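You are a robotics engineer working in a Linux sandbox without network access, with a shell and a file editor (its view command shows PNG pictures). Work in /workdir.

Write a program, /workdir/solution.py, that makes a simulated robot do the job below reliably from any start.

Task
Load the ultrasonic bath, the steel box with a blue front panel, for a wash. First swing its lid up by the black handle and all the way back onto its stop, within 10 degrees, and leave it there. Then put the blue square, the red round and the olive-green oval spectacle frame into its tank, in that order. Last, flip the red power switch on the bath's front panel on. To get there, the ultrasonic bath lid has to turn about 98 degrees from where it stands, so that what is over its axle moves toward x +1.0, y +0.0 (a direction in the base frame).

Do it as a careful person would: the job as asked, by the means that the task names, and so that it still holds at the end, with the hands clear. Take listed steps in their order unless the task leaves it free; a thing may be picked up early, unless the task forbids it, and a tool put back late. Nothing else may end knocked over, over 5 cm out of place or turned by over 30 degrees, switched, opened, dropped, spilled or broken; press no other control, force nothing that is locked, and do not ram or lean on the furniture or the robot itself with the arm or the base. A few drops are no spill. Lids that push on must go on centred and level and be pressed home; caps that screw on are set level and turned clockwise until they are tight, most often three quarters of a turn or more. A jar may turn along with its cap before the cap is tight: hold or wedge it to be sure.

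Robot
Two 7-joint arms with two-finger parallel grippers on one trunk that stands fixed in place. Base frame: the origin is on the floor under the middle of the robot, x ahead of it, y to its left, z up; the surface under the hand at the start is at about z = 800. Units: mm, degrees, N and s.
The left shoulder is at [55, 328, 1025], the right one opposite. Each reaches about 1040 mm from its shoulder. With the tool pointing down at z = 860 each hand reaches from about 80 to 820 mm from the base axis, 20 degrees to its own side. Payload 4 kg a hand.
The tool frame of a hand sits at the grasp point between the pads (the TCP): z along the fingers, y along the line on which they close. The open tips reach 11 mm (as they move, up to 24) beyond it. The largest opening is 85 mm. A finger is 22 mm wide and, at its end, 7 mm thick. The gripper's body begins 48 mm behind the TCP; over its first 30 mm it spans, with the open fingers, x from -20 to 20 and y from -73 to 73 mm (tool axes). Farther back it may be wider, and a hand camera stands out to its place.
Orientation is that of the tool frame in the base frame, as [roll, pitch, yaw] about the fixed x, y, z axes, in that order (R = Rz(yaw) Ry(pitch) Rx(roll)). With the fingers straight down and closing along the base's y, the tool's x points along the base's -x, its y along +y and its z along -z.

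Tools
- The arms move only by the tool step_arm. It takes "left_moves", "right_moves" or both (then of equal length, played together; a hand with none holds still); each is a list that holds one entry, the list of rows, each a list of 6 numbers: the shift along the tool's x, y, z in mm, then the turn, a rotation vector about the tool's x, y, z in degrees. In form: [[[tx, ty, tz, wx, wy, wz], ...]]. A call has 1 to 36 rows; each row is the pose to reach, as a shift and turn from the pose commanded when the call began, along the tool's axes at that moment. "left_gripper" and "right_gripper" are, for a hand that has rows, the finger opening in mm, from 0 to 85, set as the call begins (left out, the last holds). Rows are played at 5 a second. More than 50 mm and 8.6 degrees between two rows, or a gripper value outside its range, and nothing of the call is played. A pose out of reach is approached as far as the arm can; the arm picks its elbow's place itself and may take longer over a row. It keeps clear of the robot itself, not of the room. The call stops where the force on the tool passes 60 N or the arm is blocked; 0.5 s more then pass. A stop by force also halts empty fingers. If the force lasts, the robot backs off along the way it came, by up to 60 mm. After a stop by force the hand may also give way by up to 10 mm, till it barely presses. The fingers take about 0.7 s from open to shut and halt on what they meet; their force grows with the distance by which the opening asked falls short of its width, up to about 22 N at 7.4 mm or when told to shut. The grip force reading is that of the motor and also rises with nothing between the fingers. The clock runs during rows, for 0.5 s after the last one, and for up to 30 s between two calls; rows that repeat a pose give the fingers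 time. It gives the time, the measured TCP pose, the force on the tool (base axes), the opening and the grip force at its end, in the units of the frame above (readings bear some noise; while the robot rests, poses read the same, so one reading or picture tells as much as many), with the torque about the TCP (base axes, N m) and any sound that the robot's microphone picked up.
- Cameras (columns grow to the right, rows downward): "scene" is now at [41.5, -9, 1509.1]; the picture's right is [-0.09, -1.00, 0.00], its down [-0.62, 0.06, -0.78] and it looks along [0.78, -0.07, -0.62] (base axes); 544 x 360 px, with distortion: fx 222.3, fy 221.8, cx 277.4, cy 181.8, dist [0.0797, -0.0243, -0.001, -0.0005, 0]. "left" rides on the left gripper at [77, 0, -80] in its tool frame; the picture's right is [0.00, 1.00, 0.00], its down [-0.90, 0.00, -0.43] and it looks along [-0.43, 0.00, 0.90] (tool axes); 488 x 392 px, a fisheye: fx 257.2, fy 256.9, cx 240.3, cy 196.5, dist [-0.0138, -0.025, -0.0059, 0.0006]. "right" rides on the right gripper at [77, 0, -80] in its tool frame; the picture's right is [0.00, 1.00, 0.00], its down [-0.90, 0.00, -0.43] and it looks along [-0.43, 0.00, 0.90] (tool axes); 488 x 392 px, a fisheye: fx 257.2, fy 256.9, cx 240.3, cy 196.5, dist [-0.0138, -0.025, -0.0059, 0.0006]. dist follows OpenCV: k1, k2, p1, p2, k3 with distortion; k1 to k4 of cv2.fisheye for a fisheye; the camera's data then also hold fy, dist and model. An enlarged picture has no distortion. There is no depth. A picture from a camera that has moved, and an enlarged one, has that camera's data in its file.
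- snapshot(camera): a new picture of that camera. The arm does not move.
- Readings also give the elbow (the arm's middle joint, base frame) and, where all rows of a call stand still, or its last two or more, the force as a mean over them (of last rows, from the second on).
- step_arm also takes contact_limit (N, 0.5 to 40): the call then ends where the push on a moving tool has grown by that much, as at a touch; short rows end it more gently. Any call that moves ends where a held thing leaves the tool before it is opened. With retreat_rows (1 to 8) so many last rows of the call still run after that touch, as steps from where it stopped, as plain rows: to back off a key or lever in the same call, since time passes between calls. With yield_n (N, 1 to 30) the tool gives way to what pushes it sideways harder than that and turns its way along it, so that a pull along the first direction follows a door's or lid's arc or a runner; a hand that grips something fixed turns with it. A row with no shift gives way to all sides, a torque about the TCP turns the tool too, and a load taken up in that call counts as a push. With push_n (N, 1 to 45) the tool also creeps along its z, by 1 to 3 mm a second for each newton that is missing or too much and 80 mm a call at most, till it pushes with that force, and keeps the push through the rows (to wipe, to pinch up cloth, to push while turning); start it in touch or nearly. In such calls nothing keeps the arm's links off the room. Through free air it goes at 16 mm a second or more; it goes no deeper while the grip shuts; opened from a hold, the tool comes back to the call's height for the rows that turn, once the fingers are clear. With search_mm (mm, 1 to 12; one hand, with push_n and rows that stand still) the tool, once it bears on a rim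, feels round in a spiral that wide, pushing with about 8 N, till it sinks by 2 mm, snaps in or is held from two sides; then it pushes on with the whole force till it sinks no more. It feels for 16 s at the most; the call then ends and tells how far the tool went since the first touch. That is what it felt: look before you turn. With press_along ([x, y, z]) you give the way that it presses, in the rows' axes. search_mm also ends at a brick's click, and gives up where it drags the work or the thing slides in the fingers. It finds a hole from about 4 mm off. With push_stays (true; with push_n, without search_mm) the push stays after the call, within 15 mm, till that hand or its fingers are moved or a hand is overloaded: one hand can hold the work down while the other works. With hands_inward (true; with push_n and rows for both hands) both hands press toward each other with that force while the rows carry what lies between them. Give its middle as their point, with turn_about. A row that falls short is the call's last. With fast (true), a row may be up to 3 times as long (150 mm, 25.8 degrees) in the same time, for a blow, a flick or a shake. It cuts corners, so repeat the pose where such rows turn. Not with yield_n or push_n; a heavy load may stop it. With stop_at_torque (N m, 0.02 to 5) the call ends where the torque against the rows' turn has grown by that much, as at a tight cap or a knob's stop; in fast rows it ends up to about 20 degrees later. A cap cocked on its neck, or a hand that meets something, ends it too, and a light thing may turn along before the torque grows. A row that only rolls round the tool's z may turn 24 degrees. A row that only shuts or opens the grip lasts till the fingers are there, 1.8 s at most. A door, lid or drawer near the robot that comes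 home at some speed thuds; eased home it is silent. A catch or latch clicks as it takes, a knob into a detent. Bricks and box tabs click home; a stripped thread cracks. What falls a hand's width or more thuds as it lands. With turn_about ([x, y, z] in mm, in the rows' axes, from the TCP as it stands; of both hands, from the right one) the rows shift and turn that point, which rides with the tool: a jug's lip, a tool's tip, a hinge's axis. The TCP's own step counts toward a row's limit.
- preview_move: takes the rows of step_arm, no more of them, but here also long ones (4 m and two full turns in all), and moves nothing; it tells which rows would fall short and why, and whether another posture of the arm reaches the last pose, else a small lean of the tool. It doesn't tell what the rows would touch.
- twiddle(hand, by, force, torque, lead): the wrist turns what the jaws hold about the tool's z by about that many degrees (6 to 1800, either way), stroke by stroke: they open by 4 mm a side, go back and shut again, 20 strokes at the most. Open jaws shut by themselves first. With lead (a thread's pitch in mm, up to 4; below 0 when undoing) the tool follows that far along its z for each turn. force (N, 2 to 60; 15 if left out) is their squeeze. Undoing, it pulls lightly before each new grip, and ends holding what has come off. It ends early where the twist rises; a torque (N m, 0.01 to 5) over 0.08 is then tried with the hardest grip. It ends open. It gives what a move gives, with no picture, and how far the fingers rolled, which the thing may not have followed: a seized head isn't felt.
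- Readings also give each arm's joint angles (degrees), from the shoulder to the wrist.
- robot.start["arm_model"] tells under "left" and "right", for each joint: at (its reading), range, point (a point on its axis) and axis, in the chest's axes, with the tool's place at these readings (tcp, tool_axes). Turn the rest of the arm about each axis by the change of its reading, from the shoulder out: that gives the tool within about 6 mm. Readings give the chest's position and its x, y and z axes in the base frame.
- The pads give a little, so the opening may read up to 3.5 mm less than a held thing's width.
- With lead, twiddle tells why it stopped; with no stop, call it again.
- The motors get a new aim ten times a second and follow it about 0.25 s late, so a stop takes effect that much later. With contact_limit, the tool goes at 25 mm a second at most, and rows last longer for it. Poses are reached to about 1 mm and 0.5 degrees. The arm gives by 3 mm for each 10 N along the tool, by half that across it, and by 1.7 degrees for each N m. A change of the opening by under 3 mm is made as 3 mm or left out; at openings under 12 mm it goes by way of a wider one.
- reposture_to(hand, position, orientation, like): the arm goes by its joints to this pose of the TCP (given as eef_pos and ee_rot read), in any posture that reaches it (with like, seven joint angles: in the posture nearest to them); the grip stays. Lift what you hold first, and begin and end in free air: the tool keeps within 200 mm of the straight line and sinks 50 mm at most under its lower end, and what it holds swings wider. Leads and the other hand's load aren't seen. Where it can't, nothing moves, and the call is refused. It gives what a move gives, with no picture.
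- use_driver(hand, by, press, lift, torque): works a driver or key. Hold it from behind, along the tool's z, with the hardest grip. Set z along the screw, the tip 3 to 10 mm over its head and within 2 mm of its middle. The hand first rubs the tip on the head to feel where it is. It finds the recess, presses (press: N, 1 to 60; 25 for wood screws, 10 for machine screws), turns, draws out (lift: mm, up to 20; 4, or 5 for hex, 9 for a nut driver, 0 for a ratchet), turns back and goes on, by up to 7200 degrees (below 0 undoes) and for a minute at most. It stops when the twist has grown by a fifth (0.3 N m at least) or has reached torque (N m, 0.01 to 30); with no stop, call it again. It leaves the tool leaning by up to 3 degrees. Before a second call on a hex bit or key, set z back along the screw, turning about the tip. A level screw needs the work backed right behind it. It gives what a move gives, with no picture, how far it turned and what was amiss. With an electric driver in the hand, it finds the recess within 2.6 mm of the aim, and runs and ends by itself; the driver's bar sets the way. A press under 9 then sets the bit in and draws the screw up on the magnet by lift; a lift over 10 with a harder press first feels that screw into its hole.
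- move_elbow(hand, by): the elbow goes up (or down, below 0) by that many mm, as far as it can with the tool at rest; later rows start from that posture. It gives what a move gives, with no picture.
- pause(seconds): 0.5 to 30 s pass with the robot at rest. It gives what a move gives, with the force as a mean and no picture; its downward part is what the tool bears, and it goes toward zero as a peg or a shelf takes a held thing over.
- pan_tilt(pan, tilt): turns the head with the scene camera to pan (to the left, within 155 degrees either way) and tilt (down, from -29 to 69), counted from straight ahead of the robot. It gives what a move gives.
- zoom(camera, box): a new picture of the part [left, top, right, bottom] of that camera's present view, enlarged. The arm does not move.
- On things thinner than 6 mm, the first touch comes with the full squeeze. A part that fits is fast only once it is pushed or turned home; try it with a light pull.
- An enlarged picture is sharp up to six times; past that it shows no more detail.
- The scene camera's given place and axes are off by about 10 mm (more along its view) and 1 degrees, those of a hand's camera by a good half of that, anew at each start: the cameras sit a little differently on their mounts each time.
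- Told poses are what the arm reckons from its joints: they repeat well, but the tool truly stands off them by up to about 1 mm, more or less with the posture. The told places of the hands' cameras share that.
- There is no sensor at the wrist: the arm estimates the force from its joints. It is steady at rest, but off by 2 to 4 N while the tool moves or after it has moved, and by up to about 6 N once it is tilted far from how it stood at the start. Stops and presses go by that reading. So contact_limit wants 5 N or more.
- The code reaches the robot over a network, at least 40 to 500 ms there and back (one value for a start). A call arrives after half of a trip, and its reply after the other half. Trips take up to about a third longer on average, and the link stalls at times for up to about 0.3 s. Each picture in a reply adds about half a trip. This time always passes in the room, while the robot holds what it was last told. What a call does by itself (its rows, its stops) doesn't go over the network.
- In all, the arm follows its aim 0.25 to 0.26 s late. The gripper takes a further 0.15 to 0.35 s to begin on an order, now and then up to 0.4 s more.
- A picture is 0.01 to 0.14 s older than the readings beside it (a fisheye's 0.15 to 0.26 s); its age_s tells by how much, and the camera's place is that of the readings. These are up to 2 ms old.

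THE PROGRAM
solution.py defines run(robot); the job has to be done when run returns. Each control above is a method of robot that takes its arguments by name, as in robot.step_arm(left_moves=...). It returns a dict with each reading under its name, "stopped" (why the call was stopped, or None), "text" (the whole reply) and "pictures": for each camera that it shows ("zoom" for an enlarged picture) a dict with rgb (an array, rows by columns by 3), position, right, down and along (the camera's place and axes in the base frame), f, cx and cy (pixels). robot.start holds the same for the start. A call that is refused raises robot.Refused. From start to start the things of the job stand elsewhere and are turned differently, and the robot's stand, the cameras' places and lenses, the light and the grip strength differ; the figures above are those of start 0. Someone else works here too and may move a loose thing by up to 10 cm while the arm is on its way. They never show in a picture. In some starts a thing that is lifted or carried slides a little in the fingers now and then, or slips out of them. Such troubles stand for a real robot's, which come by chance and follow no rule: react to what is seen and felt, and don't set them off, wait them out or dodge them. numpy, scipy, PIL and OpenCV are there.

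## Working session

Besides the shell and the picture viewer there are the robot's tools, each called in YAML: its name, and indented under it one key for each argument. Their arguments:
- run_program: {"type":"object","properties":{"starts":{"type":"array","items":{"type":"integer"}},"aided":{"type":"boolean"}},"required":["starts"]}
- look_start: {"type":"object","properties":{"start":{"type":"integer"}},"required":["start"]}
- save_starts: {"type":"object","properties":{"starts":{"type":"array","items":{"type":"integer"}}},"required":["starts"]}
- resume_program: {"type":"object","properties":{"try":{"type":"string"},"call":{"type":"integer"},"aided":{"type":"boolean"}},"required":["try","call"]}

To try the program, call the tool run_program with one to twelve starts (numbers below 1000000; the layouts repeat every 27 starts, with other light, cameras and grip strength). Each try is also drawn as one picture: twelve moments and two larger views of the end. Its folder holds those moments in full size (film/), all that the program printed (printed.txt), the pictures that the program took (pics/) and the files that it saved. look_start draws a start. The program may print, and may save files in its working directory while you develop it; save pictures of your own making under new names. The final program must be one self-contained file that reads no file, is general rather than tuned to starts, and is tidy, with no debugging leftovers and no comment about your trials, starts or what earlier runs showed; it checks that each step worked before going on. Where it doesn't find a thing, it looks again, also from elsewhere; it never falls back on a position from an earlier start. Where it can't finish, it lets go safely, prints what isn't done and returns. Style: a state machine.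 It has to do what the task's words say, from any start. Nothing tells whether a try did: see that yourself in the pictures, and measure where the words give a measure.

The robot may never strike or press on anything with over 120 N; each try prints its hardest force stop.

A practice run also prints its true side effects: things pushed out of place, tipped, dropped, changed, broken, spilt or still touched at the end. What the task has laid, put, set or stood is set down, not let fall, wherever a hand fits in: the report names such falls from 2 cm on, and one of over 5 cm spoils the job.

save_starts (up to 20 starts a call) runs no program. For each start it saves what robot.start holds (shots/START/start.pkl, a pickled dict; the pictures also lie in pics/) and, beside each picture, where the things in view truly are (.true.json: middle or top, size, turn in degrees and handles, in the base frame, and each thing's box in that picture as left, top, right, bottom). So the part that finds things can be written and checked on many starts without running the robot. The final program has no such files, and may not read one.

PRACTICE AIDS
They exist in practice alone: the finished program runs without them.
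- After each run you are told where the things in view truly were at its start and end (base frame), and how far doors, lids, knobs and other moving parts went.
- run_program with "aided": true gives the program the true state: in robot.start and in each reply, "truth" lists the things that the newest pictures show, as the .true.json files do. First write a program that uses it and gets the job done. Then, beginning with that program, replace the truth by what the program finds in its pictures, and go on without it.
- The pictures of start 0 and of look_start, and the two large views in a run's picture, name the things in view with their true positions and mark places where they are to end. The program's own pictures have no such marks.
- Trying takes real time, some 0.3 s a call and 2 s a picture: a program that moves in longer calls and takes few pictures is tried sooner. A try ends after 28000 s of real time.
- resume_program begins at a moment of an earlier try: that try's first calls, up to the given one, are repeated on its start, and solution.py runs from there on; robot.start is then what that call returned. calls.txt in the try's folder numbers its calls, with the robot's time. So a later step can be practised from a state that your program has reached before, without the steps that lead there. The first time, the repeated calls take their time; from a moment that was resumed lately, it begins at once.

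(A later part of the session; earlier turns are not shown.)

```bash
cd /workdir; grep -n "stopped" runs/019_start11/log.txt | grep -v "changed by as much" | cut -c1-330; awk '/===== locate_frame oval/{p=1} p' runs/019_start11/log.txt | sed '/===== press_switch/q' | grep -v -E "preview|snapshot|pan_tilt|zoom" | cut -c1-175 | grep -A1 -E "step_arm|olive|plan_tr|=====" | grep -v -E "^--|frame (blue|red)" | sed -n 1,50p; ls runs/019_start11/pics | grep png | tail -n 9 | tr '\n' ' '
```

```text
290:179 step_arm left 397.4 [673.9, 251.3, 837.4] F [1.3, 2.9, 4.7] w 9.3 q [ -6.  57. -32.  62.  28.  69.  68.] elb 1259 ['stops so far: 1, the hardest at 60 N', 'stopped in row 4 (left hand): the force on the tool passed its limit at 60 N (the readings are from after the stop); the commanded pose is now the mea']
# ===== locate_frame oval
# search_frame olive oval frame 0.849245 [645.6 203.1 813.8] y[ 18  97 -14] z[-98  19   6]
#       true [672.0, 216.0, 807.0] -93.0 90
# ===== view_frame oval
# plan_transfer  left w25 o37 pick [644.3 202.3 829.7] [ 3.9 -0.7  0.  79.6]
166 step_arm left 367.1 [536.8, 222.3, 1065.3] F [1.3, 0.5, -1.6] w 60.5 q [  8.  25.  -7.  71.   3.  85. -94.] elb 1405 []
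169 step_arm left 370.4 [645.5, 203.0, 1064.9] F [1.4, -0.9, -1.0] w 60.5 q [ 10.  44.  -5.  38.   3.  99. -93.] elb 1328 []
# search_frame olive oval frame 0.8081596 [671.8 215.8 806.2] y[  4 100   3] z[-100    4    3]
#       true [672.0, 216.0, 807.0] -93.0 90
# ===== pick_frame oval
# plan_transfer  left w40 o62 pick [673.1 250.8 827.6] [  0.   -0.    0.  -92.2]
173 step_arm left 380.5 [672.8, 250.3, 1064.4] F [1.3, -0.1, -1.3] w 63.4 q [ -0.  51. -33.  29.  25. 104.  77.] elb 1295 []
174 step_arm left 389.0 [673.3, 250.1, 872.1] F [1.0, 0.2, 0.2] w 63.4 q [ -6.  55. -33.  59.  28.  74.  69.] elb 1270 []
# confirm_frame olive oval frame 0.7758978 [671.  216.6 806.5] y[  5 100  -3] z[-100    5   -4]
#       true [672.0, 216.0, 807.0] -93.0 90
177 step_arm left 392.3 [672.5, 252.0, 872.3] F [1.0, -0.2, -0.7] w 63.4 q [ -6.  55. -33.  59.  28.  73.  69.] elb 1271 []
178 step_arm left 394.9 [672.3, 251.5, 828.0] F [1.9, 0.4, 0.0] w 63.4 q [ -6.  57. -32.  62.  29.  68.  68.] elb 1255 []
179 step_arm left 397.4 [673.9, 251.3, 837.4] F [1.3, 2.9, 4.7] w 9.3 q [ -6.  57. -32.  62.  28.  69.  68.] elb 1259 ['stops so far: 1, the hardest at 60 N', 'stopped in row 
# ===== lift_frame oval
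180 step_arm left 399.7 [673.4, 249.0, 1061.8] F [1.5, -0.5, -1.2] w 9.3 q [  0.  50. -32.  29.  25. 104.  77.] elb 1295 ['stops so far: 1, the hardest at 60 N']
# confirm_frame olive oval frame 0.5845547 [ 698.1  218.8 1048.4] y[-53  76  37] z[-84 -54  -9]
#       true [718.0, 201.0, 982.0] -65.0 94
# ===== set_down_frame oval
184 step_arm left 406.7 [618.8, -39.0, 1066.8] F [0.0, 0.0, -0.2] w 9.0 q [ 32.  55. -13.  15.  11. 104. -49.] elb 1266 ['stops so far: 1, the hardest at 60 N']
185 step_arm left 412.7 [618.7, -38.9, 938.8] F [1.2, -0.1, 2.7] w 3.8 q [ 30.  58. -16.  32.  14.  90. -52.] elb 1246 ['stops so far: 1, the hardest at 60 N']
186 step_arm left 414.9 [618.5, -40.5, 918.6] F [-0.6, -0.2, 2.6] w 4.5 q [ 29.  59. -16.  35.  14.  87. -52.] elb 1242 ['stops so far: 1, the hardest at 60 N', "stopped in ro
187 step_arm left 417.0 [618.6, -39.9, 917.7] F [0.2, 1.2, 1.5] w 17.3 q [ 29.  59. -16.  35.  13.  87. -52.] elb 1243 ['stops so far: 1, the hardest at 60 N']
188 step_arm left 419.2 [619.2, -39.5, 1066.0] F [1.7, -0.4, -0.8] w 16.6 q [ 31.  55. -15.  15.  12. 104. -49.] elb 1265 ['stops so far: 1, the hardest at 60 N']
# ===== check_tank oval
# search_frame olive oval frame 0.7542157 [709.7  -2.  918.3] y[20 96 18] z[  3  18 -98]
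#       true [701.0, -7.0, 948.0] -96.0 137
# ===== count_frame oval
# ===== press_switch
197_zoom.png 201_left.png 205_left.png 211_left.png 217_left.png 226_left.png 234_right.png 240_scene.png 242_zoom.png 
```

View /workdir/runs/019_start11/film.png

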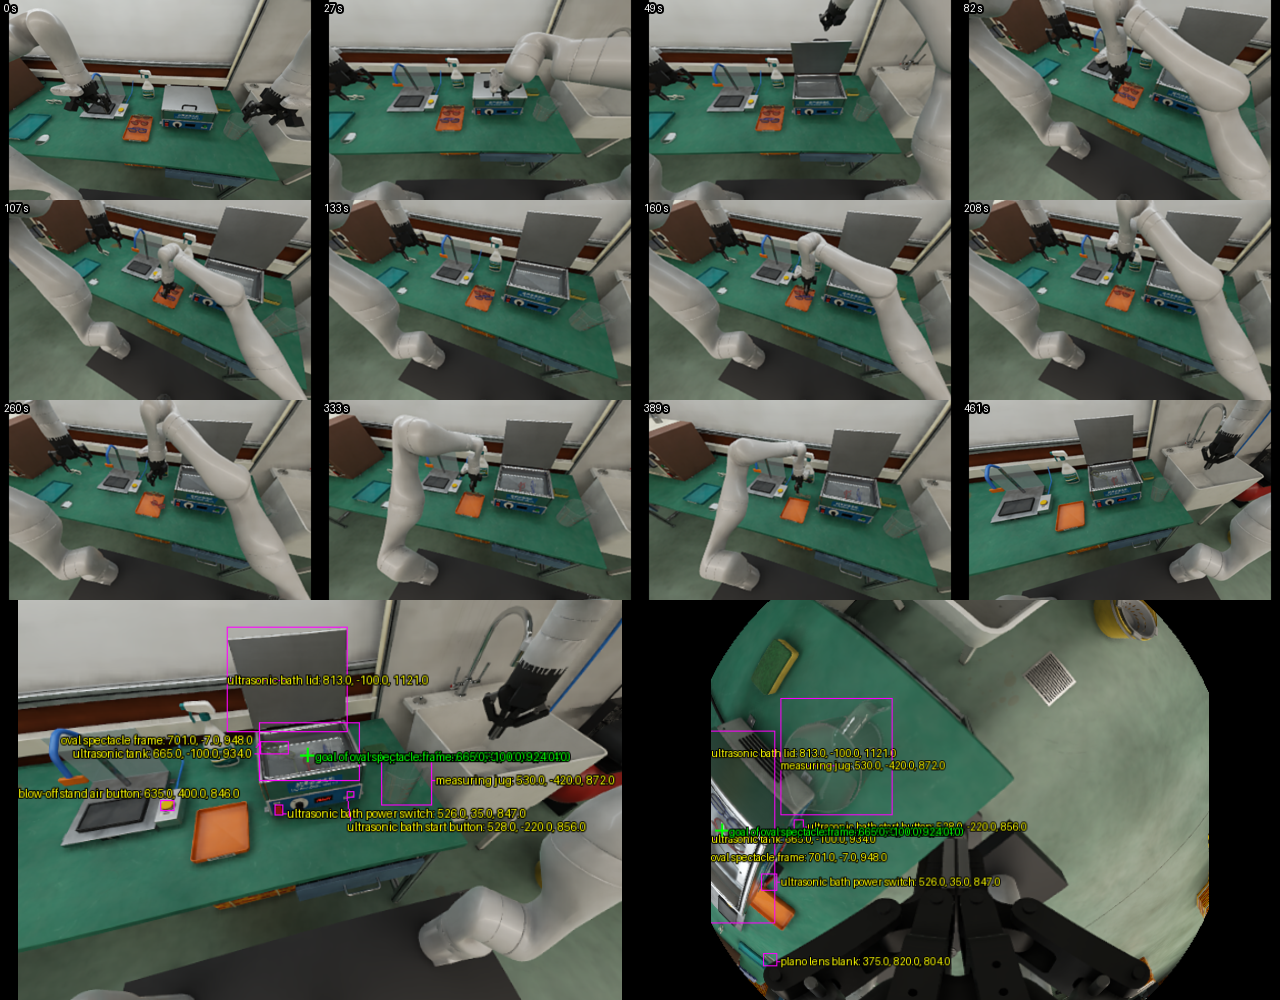

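```bash
cd /workdir && wc -l src/*.py && cat src/10_base.py src/40_arm.py
```

```text
  282 src/10_base.py
  136 src/20_bath.py
  192 src/30_frames.py
  211 src/40_arm.py
  123 src/50_plan.py
   43 src/55_lid.py
  419 src/60_job.py
 1406 total
"""Load the ultrasonic bath: open its lid, set three spectacle frames into the tank, switch it on.

Lengths are in mm and angles in degrees. A pose is a position and a matrix whose columns are the
axes, both in the base frame. The job itself is the state machine at the end of the file.
"""
import itertools
from collections import Counter, namedtuple
from operator import itemgetter

import cv2
import numpy as np
from scipy.spatial.transform import Rotation

X, Y, Z = np.eye(3)
first = itemgetter(0)
BENCH_Z = 800.0
BENCH_COLOUR = np.array([-0.57, -0.19])


# ---------------------------------------------------------------- geometry

def unit(v):
    v = np.asarray(v, float)
    return v / np.maximum(np.linalg.norm(v, axis=-1, keepdims=True), 1e-12)


def spin(vector):
    """Matrix of a rotation vector."""
    return Rotation.from_rotvec(vector, degrees=True).as_matrix()


def spin_of(matrix):
    """Rotation vector of a matrix."""
    return Rotation.from_matrix(matrix).as_rotvec(degrees=True)


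def turn_between(a, b):
    """Rotation vector that takes the direction a to b."""
    about = np.cross(a, b)
    return unit(about) * np.degrees(np.arctan2(np.linalg.norm(about), a @ b))


def azimuth(v):
    return np.degrees(np.arctan2(v[1], v[0]))


def wrap(angle):
    return (angle + 180) % 360 - 180


def tool_axes(fingers, closing):
    """Tool axes from the way the fingers point and the line on which they close."""
    z = unit(fingers)
    y = unit(closing - z * (closing @ z))
    return np.column_stack([np.cross(y, z), y, z])


def lattice(*ranges):
    return np.array(list(itertools.product(*ranges)), float)


def outside(points, half):
    """How far each of these points is outside a level rectangle about their origin."""
    return (np.abs(points[..., :2]) - half).max(-1)


class Pose(namedtuple("Pose", "at axes")):
    def world(self, local):
        return np.asarray(local) @ self.axes.T + self.at

    def local(self, world):
        return (world - self.at) @ self.axes

    def carry(self, inner):
        """A pose given in this one's axes, in the base frame."""
        return Pose(self.world(inner.at), self.axes @ inner.axes)

    def relate(self, outer):
        """A pose given in the base frame, in this one's axes."""
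        return Pose(self.local(outer.at), self.axes.T @ outer.axes)

    def shifted(self, by):
        return Pose(self.at + by, self.axes)

    def advanced(self, distance):
        """Moved along its own z."""
        return self.shifted(distance * self.axes[:, 2])


# ---------------------------------------------------------------- pictures

class View:
    """A picture and the camera that took it."""

    def __init__(self, picture, camera=None):
        self.rgb = picture["rgb"].astype(np.float32)
        self.camera = camera or Pose(np.asarray(picture["position"], float),
                                     np.column_stack([picture[k] for k in ("right", "down", "along")]))
        self.focal = np.array([picture["f"], picture.get("fy", picture["f"])])
        self.centre = np.array([picture["cx"], picture["cy"]])
        self.model = picture.get("model")
        self.dist = picture.get("dist")
        self.clear = np.ones(self.rgb.shape[:2], np.float32)    # 0 where what is sought can't show
        self.water_z = None                                     # things under water look nearer and paler

    def project(self, points):
        if self.water_z is not None:
            points = points + 0.28 * np.maximum(self.water_z - points[..., 2:], 0) * Z
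        c = self.camera.local(points)
        if self.model == "fisheye":
            r = np.maximum(np.hypot(c[..., 0], c[..., 1]), 1e-9)
            t = np.arctan2(r, c[..., 2])
            bent = t * np.polyval([*self.dist[::-1], 1], np.minimum(t * t, 2.0))
            return c[..., :2] * (bent / r)[..., None] * self.focal + self.centre
        xy = c[..., :2] / np.maximum(c[..., 2:], 1.0)
        if self.model == "radial":
            r2 = np.minimum((xy ** 2).sum(-1, keepdims=True), 3.0)
            xy = xy * (1 + self.dist[0] * r2 + self.dist[1] * r2 ** 2)
        return xy * self.focal + self.centre

    def cover(self, corners):
        """1 on the pixels that a convex body takes up, else 0."""
        hull = cv2.convexHull(np.rint(self.project(corners)).astype(np.int32))
        return cv2.fillConvexPoly(np.zeros_like(self.clear), hull, 1)

    def hide(self, corners):
        self.clear *= 1 - self.cover(corners)

    def scale(self, point):
        """Pixels per mm at a point."""
        return self.focal[0] / np.linalg.norm(point - self.camera.at)

    def brightness(self):
        return self.rgb.max(2) + 10

    def colour(self):
        """Log ratios of red and of blue to green. The bench, or the steel under water, tells their cast."""
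        r, g, b = np.log(blur(self.rgb, 0.6) + 12).transpose(2, 0, 1)
        ratios = np.stack([r - g, b - g])
        if self.water_z is not None:
            return [2 * (c - blur(c * self.clear, 25) / (blur(self.clear, 25) + 1e-3)) for c in ratios]
        casts = ratios[:, g > np.log(80)].T - BENCH_COLOUR
        casts = casts[(np.abs(casts) < [0.25, 0.16]).all(1)]
        return ratios - np.median(casts, 0)[:, None, None].astype(np.float32) if len(casts) > 2000 else ratios


def blur(image, sigma):
    return cv2.GaussianBlur(image, (0, 0), sigma)


def ramp(value, zero, one):
    return np.clip((value - zero) / (one - zero), 0, 1).astype(np.float32)


def sample(image, pixels, border=0.0):
    flat = pixels.reshape(-1, 2).astype(np.float32)
    width = min(len(flat), 4096)
    grid = np.vstack([flat, flat[:-len(flat) % width]]).reshape(-1, width, 2)
    values = cv2.remap(image, grid, None, cv2.INTER_LINEAR, borderMode=cv2.BORDER_CONSTANT, borderValue=border)
    return values.ravel()[:len(flat)].reshape(pixels.shape[:-1])


def climb(score, start, steps, rounds=4):
    """Pattern search for the highest score; the steps halve from round to round."""
    x, steps = np.array(start, float), np.array(steps, float)
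    best = score(x)
    for _ in range(rounds):
        for _ in range(20):
            before = x
            for step in np.diag(steps):
                for trial in (x + step, x - step):
                    value = score(trial)
                    if value > best:
                        x, best = trial, value
                        break
            if x is before:
                break
            value = score(2 * x - before)
            if value > best:
                x, best = 2 * x - before, value
        steps = steps / 2
    return x, best


def edge(a, b, bright, count):
    """Marks on a straight edge: each a point, one further along it and one to its bright side."""
    points = np.linspace(a, b, count)
    return np.stack([points, points + 0.2 * unit(np.subtract(b, a)), points + 0.2 * unit(bright)], 1)


def edge_pixels(view, marks):
    """Where edge marks lie in a picture, and the direction from dark to bright there."""
    here, onward, bright = np.moveaxis(view.project(marks), -2, 0)
    normal = unit(onward - here)[..., ::-1] * [1, -1]
    return here, normal * np.sign(((bright - here) * normal).sum(-1, keepdims=True))


def edge_contrast(image, pixels, normals, gap):
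    ratio = sample(image, pixels + gap * normals, np.nan) / sample(image, pixels - gap * normals, np.nan)
    return np.tanh(4 * np.nan_to_num(np.log(ratio))).mean(-1)


def fit_edges(image, edges, start, spread, reaches=(4, 3, 2, 2)):
    """Robust fit of x so that edges(x) lie on the picture's edges. Gives x and the share that does."""
    x, spread = np.array(start, float), np.array(spread, float)
    for reach in reaches:
        pixels, normals = edges(x)
        t = np.arange(-reach - 1, reach + 1.01, 0.25)
        profile = sample(image, pixels[:, None] + t[:, None] * normals[:, None], np.nan)
        slope = np.nan_to_num((profile[:, 8:] - profile[:, :-8]) / profile.mean(1, keepdims=True))
        t = t[4:-4]
        peak = (slope * np.exp(-0.5 * (t / reach) ** 2)).argmax(1)
        slope = slope * (np.abs(t - t[peak][:, None]) <= 1.5)
        mass = np.maximum(slope - 0.6 * slope.max(1, keepdims=True), 0) + 1e-9
        offset = mass @ t / mass.sum(1)
        strength = ramp(slope.max(1), 0.05, 0.15)
        jacobian = np.column_stack([((edges(x + d / 100)[0] - pixels) * normals).sum(1) * 100
                                    for d in np.diag(spread)])
        step = np.zeros(len(x))
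        for k in range(8):
            weight = strength / (1 + ((offset - jacobian @ step) / max(0.5, reach / 2 ** k)) ** 2)
            step = np.linalg.solve(jacobian.T @ (weight[:, None] * jacobian) + np.eye(len(x)),
                                   jacobian.T @ (weight * offset) - (x - start) / spread)
        x = x + step * spread
    return x, np.mean((np.abs(offset - jacobian @ step) < 1) & (strength > 0.3))


# ---------------------------------------------------------------- the hand

NOMINAL_MOUNT = Pose(np.array([77.0, 0, -80]), spin(-25.5 * Y) @ spin(90 * Z))


def tip_reach(opening):
    """How far the fingertips stand beyond the TCP."""
    return np.sqrt(57.5 ** 2 - (opening / 2 - 5.7) ** 2) - 33.1


def calibrate_mount(picture, opening):
    """The hand camera's pose in the tool frame, from where the fingertips show. Also the fit's quality."""
    tip, side = tip_reach(opening), opening / 2
    marks = np.concatenate([edge((-11, side, tip - 30), (-11, side, tip - 2), -Y, 14),
                            edge((-9, side, tip), (9, side, tip), Z, 10),
                            edge((11, side + 1.3, tip - 35), (11, side + 1.3, tip - 3), Y, 14),
                            edge((11, side + 6.7, tip - 35), (11, side + 6.7, tip - 12), -Y, 10)])
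    marks = np.concatenate([marks, marks * [1, -1, 1]])
    view = View(picture, NOMINAL_MOUNT)
    image = view.brightness()
    shifts = lattice(*[range(-18, 19, 2)] * 3)
    contrast = edge_contrast(blur(image, 1.2), *edge_pixels(view, marks - shifts[:, None, None]), 1.5)

    def mount(x):
        return Pose(NOMINAL_MOUNT.at + x[:3], NOMINAL_MOUNT.axes @ spin(x[3:]))

    def edges(x):
        view.camera = mount(x)
        return edge_pixels(view, marks)

    x, quality = fit_edges(blur(image, 0.6), edges, [*shifts[contrast.argmax()], 0, 0, 0], [5, 5, 5, 0.2, 0.2, 0.5])
    return mount(x), quality


def hand_outline(opening):
    """Corner points of fingers, linkage, camera and wrist in the tool frame."""
    tip, side = tip_reach(opening), opening / 2
    both = (-1, 1)
    return np.concatenate([lattice((-11, 11), (-side - 7, -side, side, side + 7), [tip]),
                           lattice((-12, 12), (-side - 15, side + 15), [tip - 36]),
                           lattice((-19, 19), (-side - 32, side + 32), [tip - 47]),
                           lattice((-19, 19), (-70, 70), (-62, -88)),
                           lattice((-58, 0, 68, 102), (-22, 22), (-75, -112)),
                           lattice((45, 82), (-50, 50), (-118, -146)),
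                           *[lattice([42 * s], [0], (-150, -220, -310)) for s in both],
                           *[lattice([0], [42 * s], (-150, -220, -310)) for s in both]])


def finger_blocks(opening):
    """Corners of the pads and of the links behind them, as the hand's camera has them in view."""
    tip, side = tip_reach(opening), opening / 2
    pad = lattice((-12, 12), (side - 0.5, side + 8), (tip + 1, tip - 40))
    link = np.concatenate([lattice((-14, 14), (side - 1, side + 16), [tip - 30]),
                           lattice((-20, 20), (0, 75), [-60]), lattice((-20, 20), [side + 34], [tip - 42])])
    return [block * [1, flip, 1] for block in (pad, link) for flip in (-1, 1)]


# ---------------------------------------------------------------- the arms

WRIST = 310.0           # from the TCP back to the wrist's middle
REACH = 724.0           # from the shoulder to the wrist, with the elbow still a little bent
TRAVEL_Z = BENCH_Z + 265
APPROACH = 45.0         # the last stretch to a thing, along the fingers


class Trouble(Exception):
    """A step can't go on as planned."""


def hand_axes(lean, heading):
    """Fingers down, the camera's side toward heading, then the whole leant by a rotation vector."""
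    return spin(lean) @ spin(heading * Z) @ np.diag([1.0, -1, -1])


def lean_and_heading(axes):
    lean = turn_between(-Z, axes[:, 2])
    return lean, azimuth(spin(-lean) @ axes[:, 0])


class Arm:
    """One arm: moves to poses given in the base frame, and its camera."""

    def __init__(self, robot, side, readings):
        self.robot, self.side, self.readings = robot, side, readings
        chest = Pose(np.array(readings["chest position"]), np.array(readings["chest axes"]).T)
        self.shoulder = chest.world(robot.start["arm_model"][side]["point"][1])
        self.outward = np.sign(self.shoulder[1])
        self.rest = Pose(np.array([420, 530 * self.outward, BENCH_Z + 340]), hand_axes(0 * X, 45 * self.outward))
        self.aimed_axes = self.pose.axes
        self.mount = NOMINAL_MOUNT
        self.fence = Pose(np.array([2000.0, 0, 0]), np.eye(3))      # the hand crosses on its near side only

    @property
    def pose(self):
        return Pose(np.array(self.readings[self.side + "_eef_pos"]),
                    Rotation.from_euler("xyz", self.readings[self.side + "_ee_rot"], degrees=True).as_matrix())

    @property
    def opening(self):
        return self.readings[self.side + "_grip_width"]

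    @property
    def holds(self):
        """Whether the fingers, told to shut, have something between them."""
        return self.opening > 1.5

    @property
    def parked(self):
        return self.is_at(self.rest, 20)

    def is_at(self, pose, tolerance):
        return (np.linalg.norm(self.pose.at - pose.at) < tolerance
                and np.linalg.norm(spin_of(pose.axes.T @ self.pose.axes)) < 3)

    def settle(self):
        self.readings.update(self.robot.pause(seconds=0.5))

    def picture(self):
        self.settle()
        return self.robot.snapshot(camera=self.side)["pictures"][self.side]

    def look(self):
        view = View(self.picture(), self.pose.carry(self.mount))
        for block in finger_blocks(self.opening):
            view.hide(self.pose.world(block))
        return view

    def calibrate(self, picture):
        mount, quality = calibrate_mount(picture, self.opening)
        if quality > 0.7:
            self.mount = mount
        return quality > 0.7

    def stretch(self, pose):
        """Distance from the shoulder to the wrist."""
        return np.linalg.norm(pose.advanced(-WRIST).at - self.shoulder, axis=-1)

    def bearing(self, point):
        return azimuth(point - self.shoulder)

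    def within_reach(self, pose):
        """The pose, leant toward the shoulder as far as it takes to reach it."""
        about = unit(np.cross(pose.at - self.shoulder, Z))
        for lean in range(0, 60):
            leant = Pose(pose.at, spin(lean * about) @ pose.axes)
            if self.stretch(leant) <= REACH:
                break
        return leant

    def above(self, pose):
        return self.within_reach(pose.shifted(max(TRAVEL_Z - pose.at[2], 0) * Z))

    def vantage(self, pose):
        """Above the pose, as far as that is on the near side of the fence."""
        return self.above(pose.shifted(-max(self.fence.local(pose.at)[0], 0) * self.fence.axes[:, 0]))

    def _between(self, a, b, step):
        """Poses from a to b. The hand rolls the way that never turns its camera to the shoulder."""
        (lean_a, heading_a), (lean_b, heading_b) = lean_and_heading(a.axes), lean_and_heading(b.axes)
        roll = wrap(heading_b - heading_a)
        if abs(roll) > 30:
            bearing = self.bearing((a.at + b.at) / 2)
            roll = wrap(heading_b - bearing) - wrap(heading_a - bearing)
        turn = np.hypot(roll, np.linalg.norm(lean_b - lean_a))
        count = int(max(np.linalg.norm(b.at - a.at) / step, turn / (0.18 * step))) + 1
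        return [Pose(a.at + t * (b.at - a.at), hand_axes(lean_a + t * (lean_b - lean_a), heading_a + t * roll))
                for t in np.arange(1, count + 1) / count]

    def _path(self, waypoints, step):
        poses = [Pose(self.pose.at, self.aimed_axes)]
        for waypoint in waypoints:
            poses += self._between(poses[-1], waypoint, step)
        return poses[1:]

    def _rows(self, poses):
        base = Pose(self.pose.at, self.aimed_axes)
        return {self.side + "_moves": [[[*base.local(p.at).tolist(), *spin_of(base.axes.T @ p.axes).tolist()]
                                        for p in poses]]}

    def _note(self, reply, aimed_axes):
        self.readings.update(reply)
        off = np.linalg.norm(spin_of(aimed_axes.T @ self.pose.axes))
        self.aimed_axes = self.pose.axes if reply["stopped"] or off > 2 else aimed_axes

    def move(self, *waypoints, grip=None, step=40, **options):
        """Straight through the waypoints. Gives why the arm was stopped, or None."""
        poses = self._path(waypoints, step)
        if grip is not None:
            options[self.side + "_gripper"] = float(grip)
        for start in range(0, len(poses), 36):
            part = poses[start:start + 36]
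            reply = self.robot.step_arm(**self._rows(part), **options)
            self._note(reply, part[-1].axes)
            if reply["stopped"]:
                return reply["stopped"]
        return None

    def go(self, *waypoints, **options):
        """A move through free air that has to arrive. One that begins pressed on something lands a little off."""
        stopped = self.move(*waypoints, **options)
        if not stopped and not self.is_at(waypoints[-1], 8):
            stopped = self.move(waypoints[-1], **options)
        if stopped or not self.is_at(waypoints[-1], 8):
            raise Trouble(f"the {self.side} hand did not arrive: {stopped or 'out of reach'}")

    def set_grip(self, opening):
        """Opens or shuts the fingers in place; gives the opening that came of it."""
        rows = {self.side + "_moves": [[[0.0] * 6] * 4], self.side + "_gripper": float(np.clip(opening, 0, 85))}
        self._note(self.robot.step_arm(**rows), self.aimed_axes)
        return self.opening

    def can_follow(self, *waypoints):
        poses = self._path(waypoints, 40)
        poses = poses[::-(len(poses) // 36 + 1)][::-1]
        return "fall short" not in self.robot.preview_move(**self._rows(poses))["text"]

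    def unwind(self):
        """Through the joints to the resting place, ending with the elbow up and the wrist untwisted."""
        bearing = self.bearing(self.rest.at)
        like = [-self.outward * bearing, 15, 0, 85, 0, 80, abs(bearing) - 45]
        self._note(self.robot.reposture_to(
            hand=self.side, position=self.rest.at.tolist(), like=[float(q) for q in like],
            orientation=Rotation.from_matrix(self.rest.axes).as_euler("xyz", degrees=True).tolist()), self.rest.axes)

    def _route(self, goal):
        here = Pose(self.pose.at, self.aimed_axes)
        poses = [self.above(here)]
        for stop in self.vantage(here), self.vantage(goal), self.above(goal):
            poses += [self.within_reach(p) for p in self._between(poses[-1], stop, 160)]
        return poses

    def travel(self, goal, grip=None):
        """Up, and across everything on the bench to above the goal."""
        if not self.can_follow(*self._route(goal)):
            self.park(afresh=True)
            if not self.can_follow(*self._route(goal)):
                raise Trouble(f"the {self.side} arm finds no way")
        self.go(*self._route(goal), grip=grip)
        if self.readings[self.side + "_elbow"][2] < TRAVEL_Z + 50:
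            self._note(self.robot.move_elbow(hand=self.side, by=150), self.aimed_axes)

    def park(self, afresh=False):
        if not self.parked:
            stopped = self.move(*self._route(self.rest))
            if stopped:
                raise Trouble(f"the {self.side} hand was stopped on its way out: {stopped}")
        shoulder_lift = self.readings[self.side + "_joint angles"][1]
        if afresh or not self.parked or shoulder_lift < 0:
            self.unwind()

    def lower(self, pose):
        """Straight down to about the pose, until something bears the load. Gives the height over the pose."""
        for again in False, True:
            if again:
                self.move(self.pose.shifted(10 * Z))
            if not self.move(pose.shifted(20 * Z), contact_limit=9):
                self.move(pose.shifted(-12 * Z), contact_limit=6)
            height = self.pose.at[2] - pose.at[2]
            if height < 10 or not self.holds:
                break
        return height

    def rise(self):
        """Back along the fingers, then up to the height of travel."""
        clear = self.pose.advanced(-APPROACH)
        self.go(clear, self.above(clear))
```

```bash
cd /workdir && cat src/50_plan.py
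```

```text
# ---------------------------------------------------------------- planning a frame's way into the tank

SLOTS = (-72, 0, 72)    # where the frames are to stand, along the tank
ROOMY = 6.0             # the gap beside a finger that is enough
Grasp = namedtuple("Grasp", "point along width tip_z opening")
Transfer = namedtuple("Transfer", "arm grasp pick")


def bath_clearance(bath, points):
    """The least gap between these points and the bath with its lid open."""
    p = bath.local(points)
    above = p[:, 2] - RIM_Z
    body = np.max([outside(p, BODY_HALF), above, -outside(p, TANK_HALF)], 0)
    lid = np.maximum(HINGE[0] - 8 + 0.14 * above - p[:, 0], np.abs(p[:, 1]) - BODY_HALF[1])
    return min(body.min(), lid.min())


def gap(a, b):
    return np.linalg.norm(a[:, None] - b[None], axis=-1).min(initial=np.inf)


def pad_points(opening):
    side = opening / 2
    return lattice((-11, 11), (-side - 7, side + 7), tip_reach(opening) - np.array([0, 36]))


def grasps(model, pose, others, failed):
    """Pinches from above across the frame, the roomiest first. Those like a failed one count as tighter."""
    along = unit(pose.axes[:, 1] * [1, 1, 0])
    across = np.cross(Z, along)
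    points, foot, tops = pose.world(model.points), model.foot(pose), others[:, 2] + WIRE
    standing = abs(pose.axes[2, 2]) > 0.75
    found = []
    for station, margin in itertools.product((0, 24, -24) if standing else (35, -35, 0), (22, 12, 7, 44)):
        part = points[np.abs(model.points[:, 1] - station) < 13]
        side = part @ across
        point = pose.world([0, station, 0])
        point = point + across * ((side.min() + side.max()) / 2 - point @ across)
        width = np.ptp(side) + 2 * WIRE
        opening = min(width + margin, 85)
        gaps = outside((others - point) @ np.column_stack([along, across]), (11, opening / 2 + 7)) - WIRE

        level = pose.world([0, station, 10])[2] if standing else part[[side.argmin(), side.argmax()], 2].min()
        tip_z = np.clip(level - 10, foot + 3, foot + 23)
        tip_z = tops[(gaps < ROOMY) & (tops < level - 4)].max(initial=tip_z)     # the tips stay over low things
        grasp = Grasp(np.array([*point[:2], tip_z + 10]), along, width, tip_z, opening)

        unlike = np.array([np.linalg.norm(old.point - grasp.point) + abs(old.opening - opening) for old in failed])
        room = gaps[tops > tip_z].min(initial=min(margin / 2, ROOMY)) - ROOMY * np.exp(-unlike / 12).sum()
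        found.append((-room, grasp))
    return [grasp for tightness, grasp in sorted(found, key=first) if tightness < -1]


def pinch_pose(grasp, heading, lengthwise, sideways):
    """The hand on a grasp, leant in the plane of its pads and then about the frame's length."""
    upright = hand_axes(0 * X, heading)
    axes = spin(sideways * upright[:, 0]) @ spin(lengthwise * upright[:, 1]) @ upright
    pose = Pose(grasp.point, axes).advanced(10 - tip_reach(grasp.width))
    return pose.shifted((grasp.tip_z - pose.world(pad_points(grasp.width))[:, 2].min()) * Z)


def usable(arm, bath, pose, opening):
    """The arm reaches this pose and the point it approaches from, and the hand has room there."""
    if max(arm.stretch(pose), arm.stretch(pose.advanced(-APPROACH))) > REACH:
        return False
    outline = pose.world(hand_outline(opening))
    return (abs(wrap(lean_and_heading(pose.axes)[1] - arm.bearing(pose.at))) < 125
            and outline[outline @ pose.axes[:, 2] < pose.at @ pose.axes[:, 2] - 50, 2].min() > BENCH_Z + 40
            and min(bath_clearance(bath, outline - d * pose.axes[:, 2]) for d in (0, APPROACH)) > 8)


def plan_set_down(arm, bath, held, up, width, slot, others):
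    """Cost and pose of the best set-down in the tank. The held points and their up are in the tool frame."""
    spots = lattice((-10, -30), range(-108, 109, 18), [FLOOR_Z])
    spot_costs = ((spots[:, 0] + 10) / 30) ** 2 + np.abs(spots[:, 1] - slot) / 24
    level = spin(turn_between(up, -Z))
    others = bath.local(others)
    others = others[outside(others, TANK_HALF) < 0][::2]
    options = []
    for heading, tilt in lattice(range(-180, 180, 15), (0, -6, 6, -12, 12)):
        upright = bath.axes @ hand_axes(0 * X, heading)
        axes = spin(tilt * upright[:, 0]) @ upright @ level
        points = np.concatenate([held, pad_points(width + 12)]) @ axes.T @ bath.axes
        low, high = points.min(0), points.max(0)
        half = (high - low)[:2] / 2
        poses = Pose(bath.world(spots - [*(low + high)[:2] / 2, points[:len(held), 2].min() - WIRE]), axes)
        fits = (outside(spots, TANK_HALF - half) < -8) & (arm.stretch(poses) < REACH)
        crowding = (14 - outside(others - spots[:, None], half)).max(1, initial=0)
        costs = spot_costs + crowding + (wrap(2 * heading) / 60) ** 2 + (tilt / 7) ** 2
        options += [(cost, Pose(at, axes)) for cost, at in zip(costs[fits], poses.at[fits])]
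    return next((option for option in sorted(options, key=first) if usable(arm, bath, option[1], width + 12)),
                (np.inf, None))


def plan_transfer(arms, bath, points, grasp, slot, others):
    """The arm and grip with which taking and setting down need the least leaning, or None."""
    leans = lattice(range(-36, 37, 4), range(-16, 17, 4))
    costs = leans ** 2 @ [0.01, 0.02 * (grasp.width / 25) ** 3]       # leant sideways, a wide grip misses with one tip
    best, best_cost = None, np.inf
    for arm, flip in itertools.product(arms, (0, 180)):
        tried = set()
        for cost, (lengthwise, sideways) in sorted(zip(costs + 0.5 * arm.parked, leans), key=first):
            if cost >= best_cost:
                break
            pick = pinch_pose(grasp, azimuth(grasp.along) + flip, lengthwise, sideways)
            if lengthwise not in tried and usable(arm, bath, pick, grasp.opening):
                tried.add(lengthwise)
                more, _ = plan_set_down(arm, bath, pick.local(points), Z @ pick.axes, grasp.width, slot, others)
                if cost + more < best_cost:
                    best, best_cost = Transfer(arm, grasp, pick), cost + more
    return best


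def plan_slide(arms, bath, spot, shift):
    """An arm, and the pose of its shut fingertips on the spot, from which it can go by shift; or None."""
    for lean, turn, arm in itertools.product((0, 15, 30, 40), (0, 45, -45, 90, -90), arms):
        axes = hand_axes(lean * unit(np.cross(Z, shift)), arm.bearing(spot) + turn)
        touch = Pose(spot, axes).advanced(-tip_reach(0))
        if usable(arm, bath, touch, 0) and usable(arm, bath, touch.shifted(shift), 0):
            return arm, touch
    return None
```

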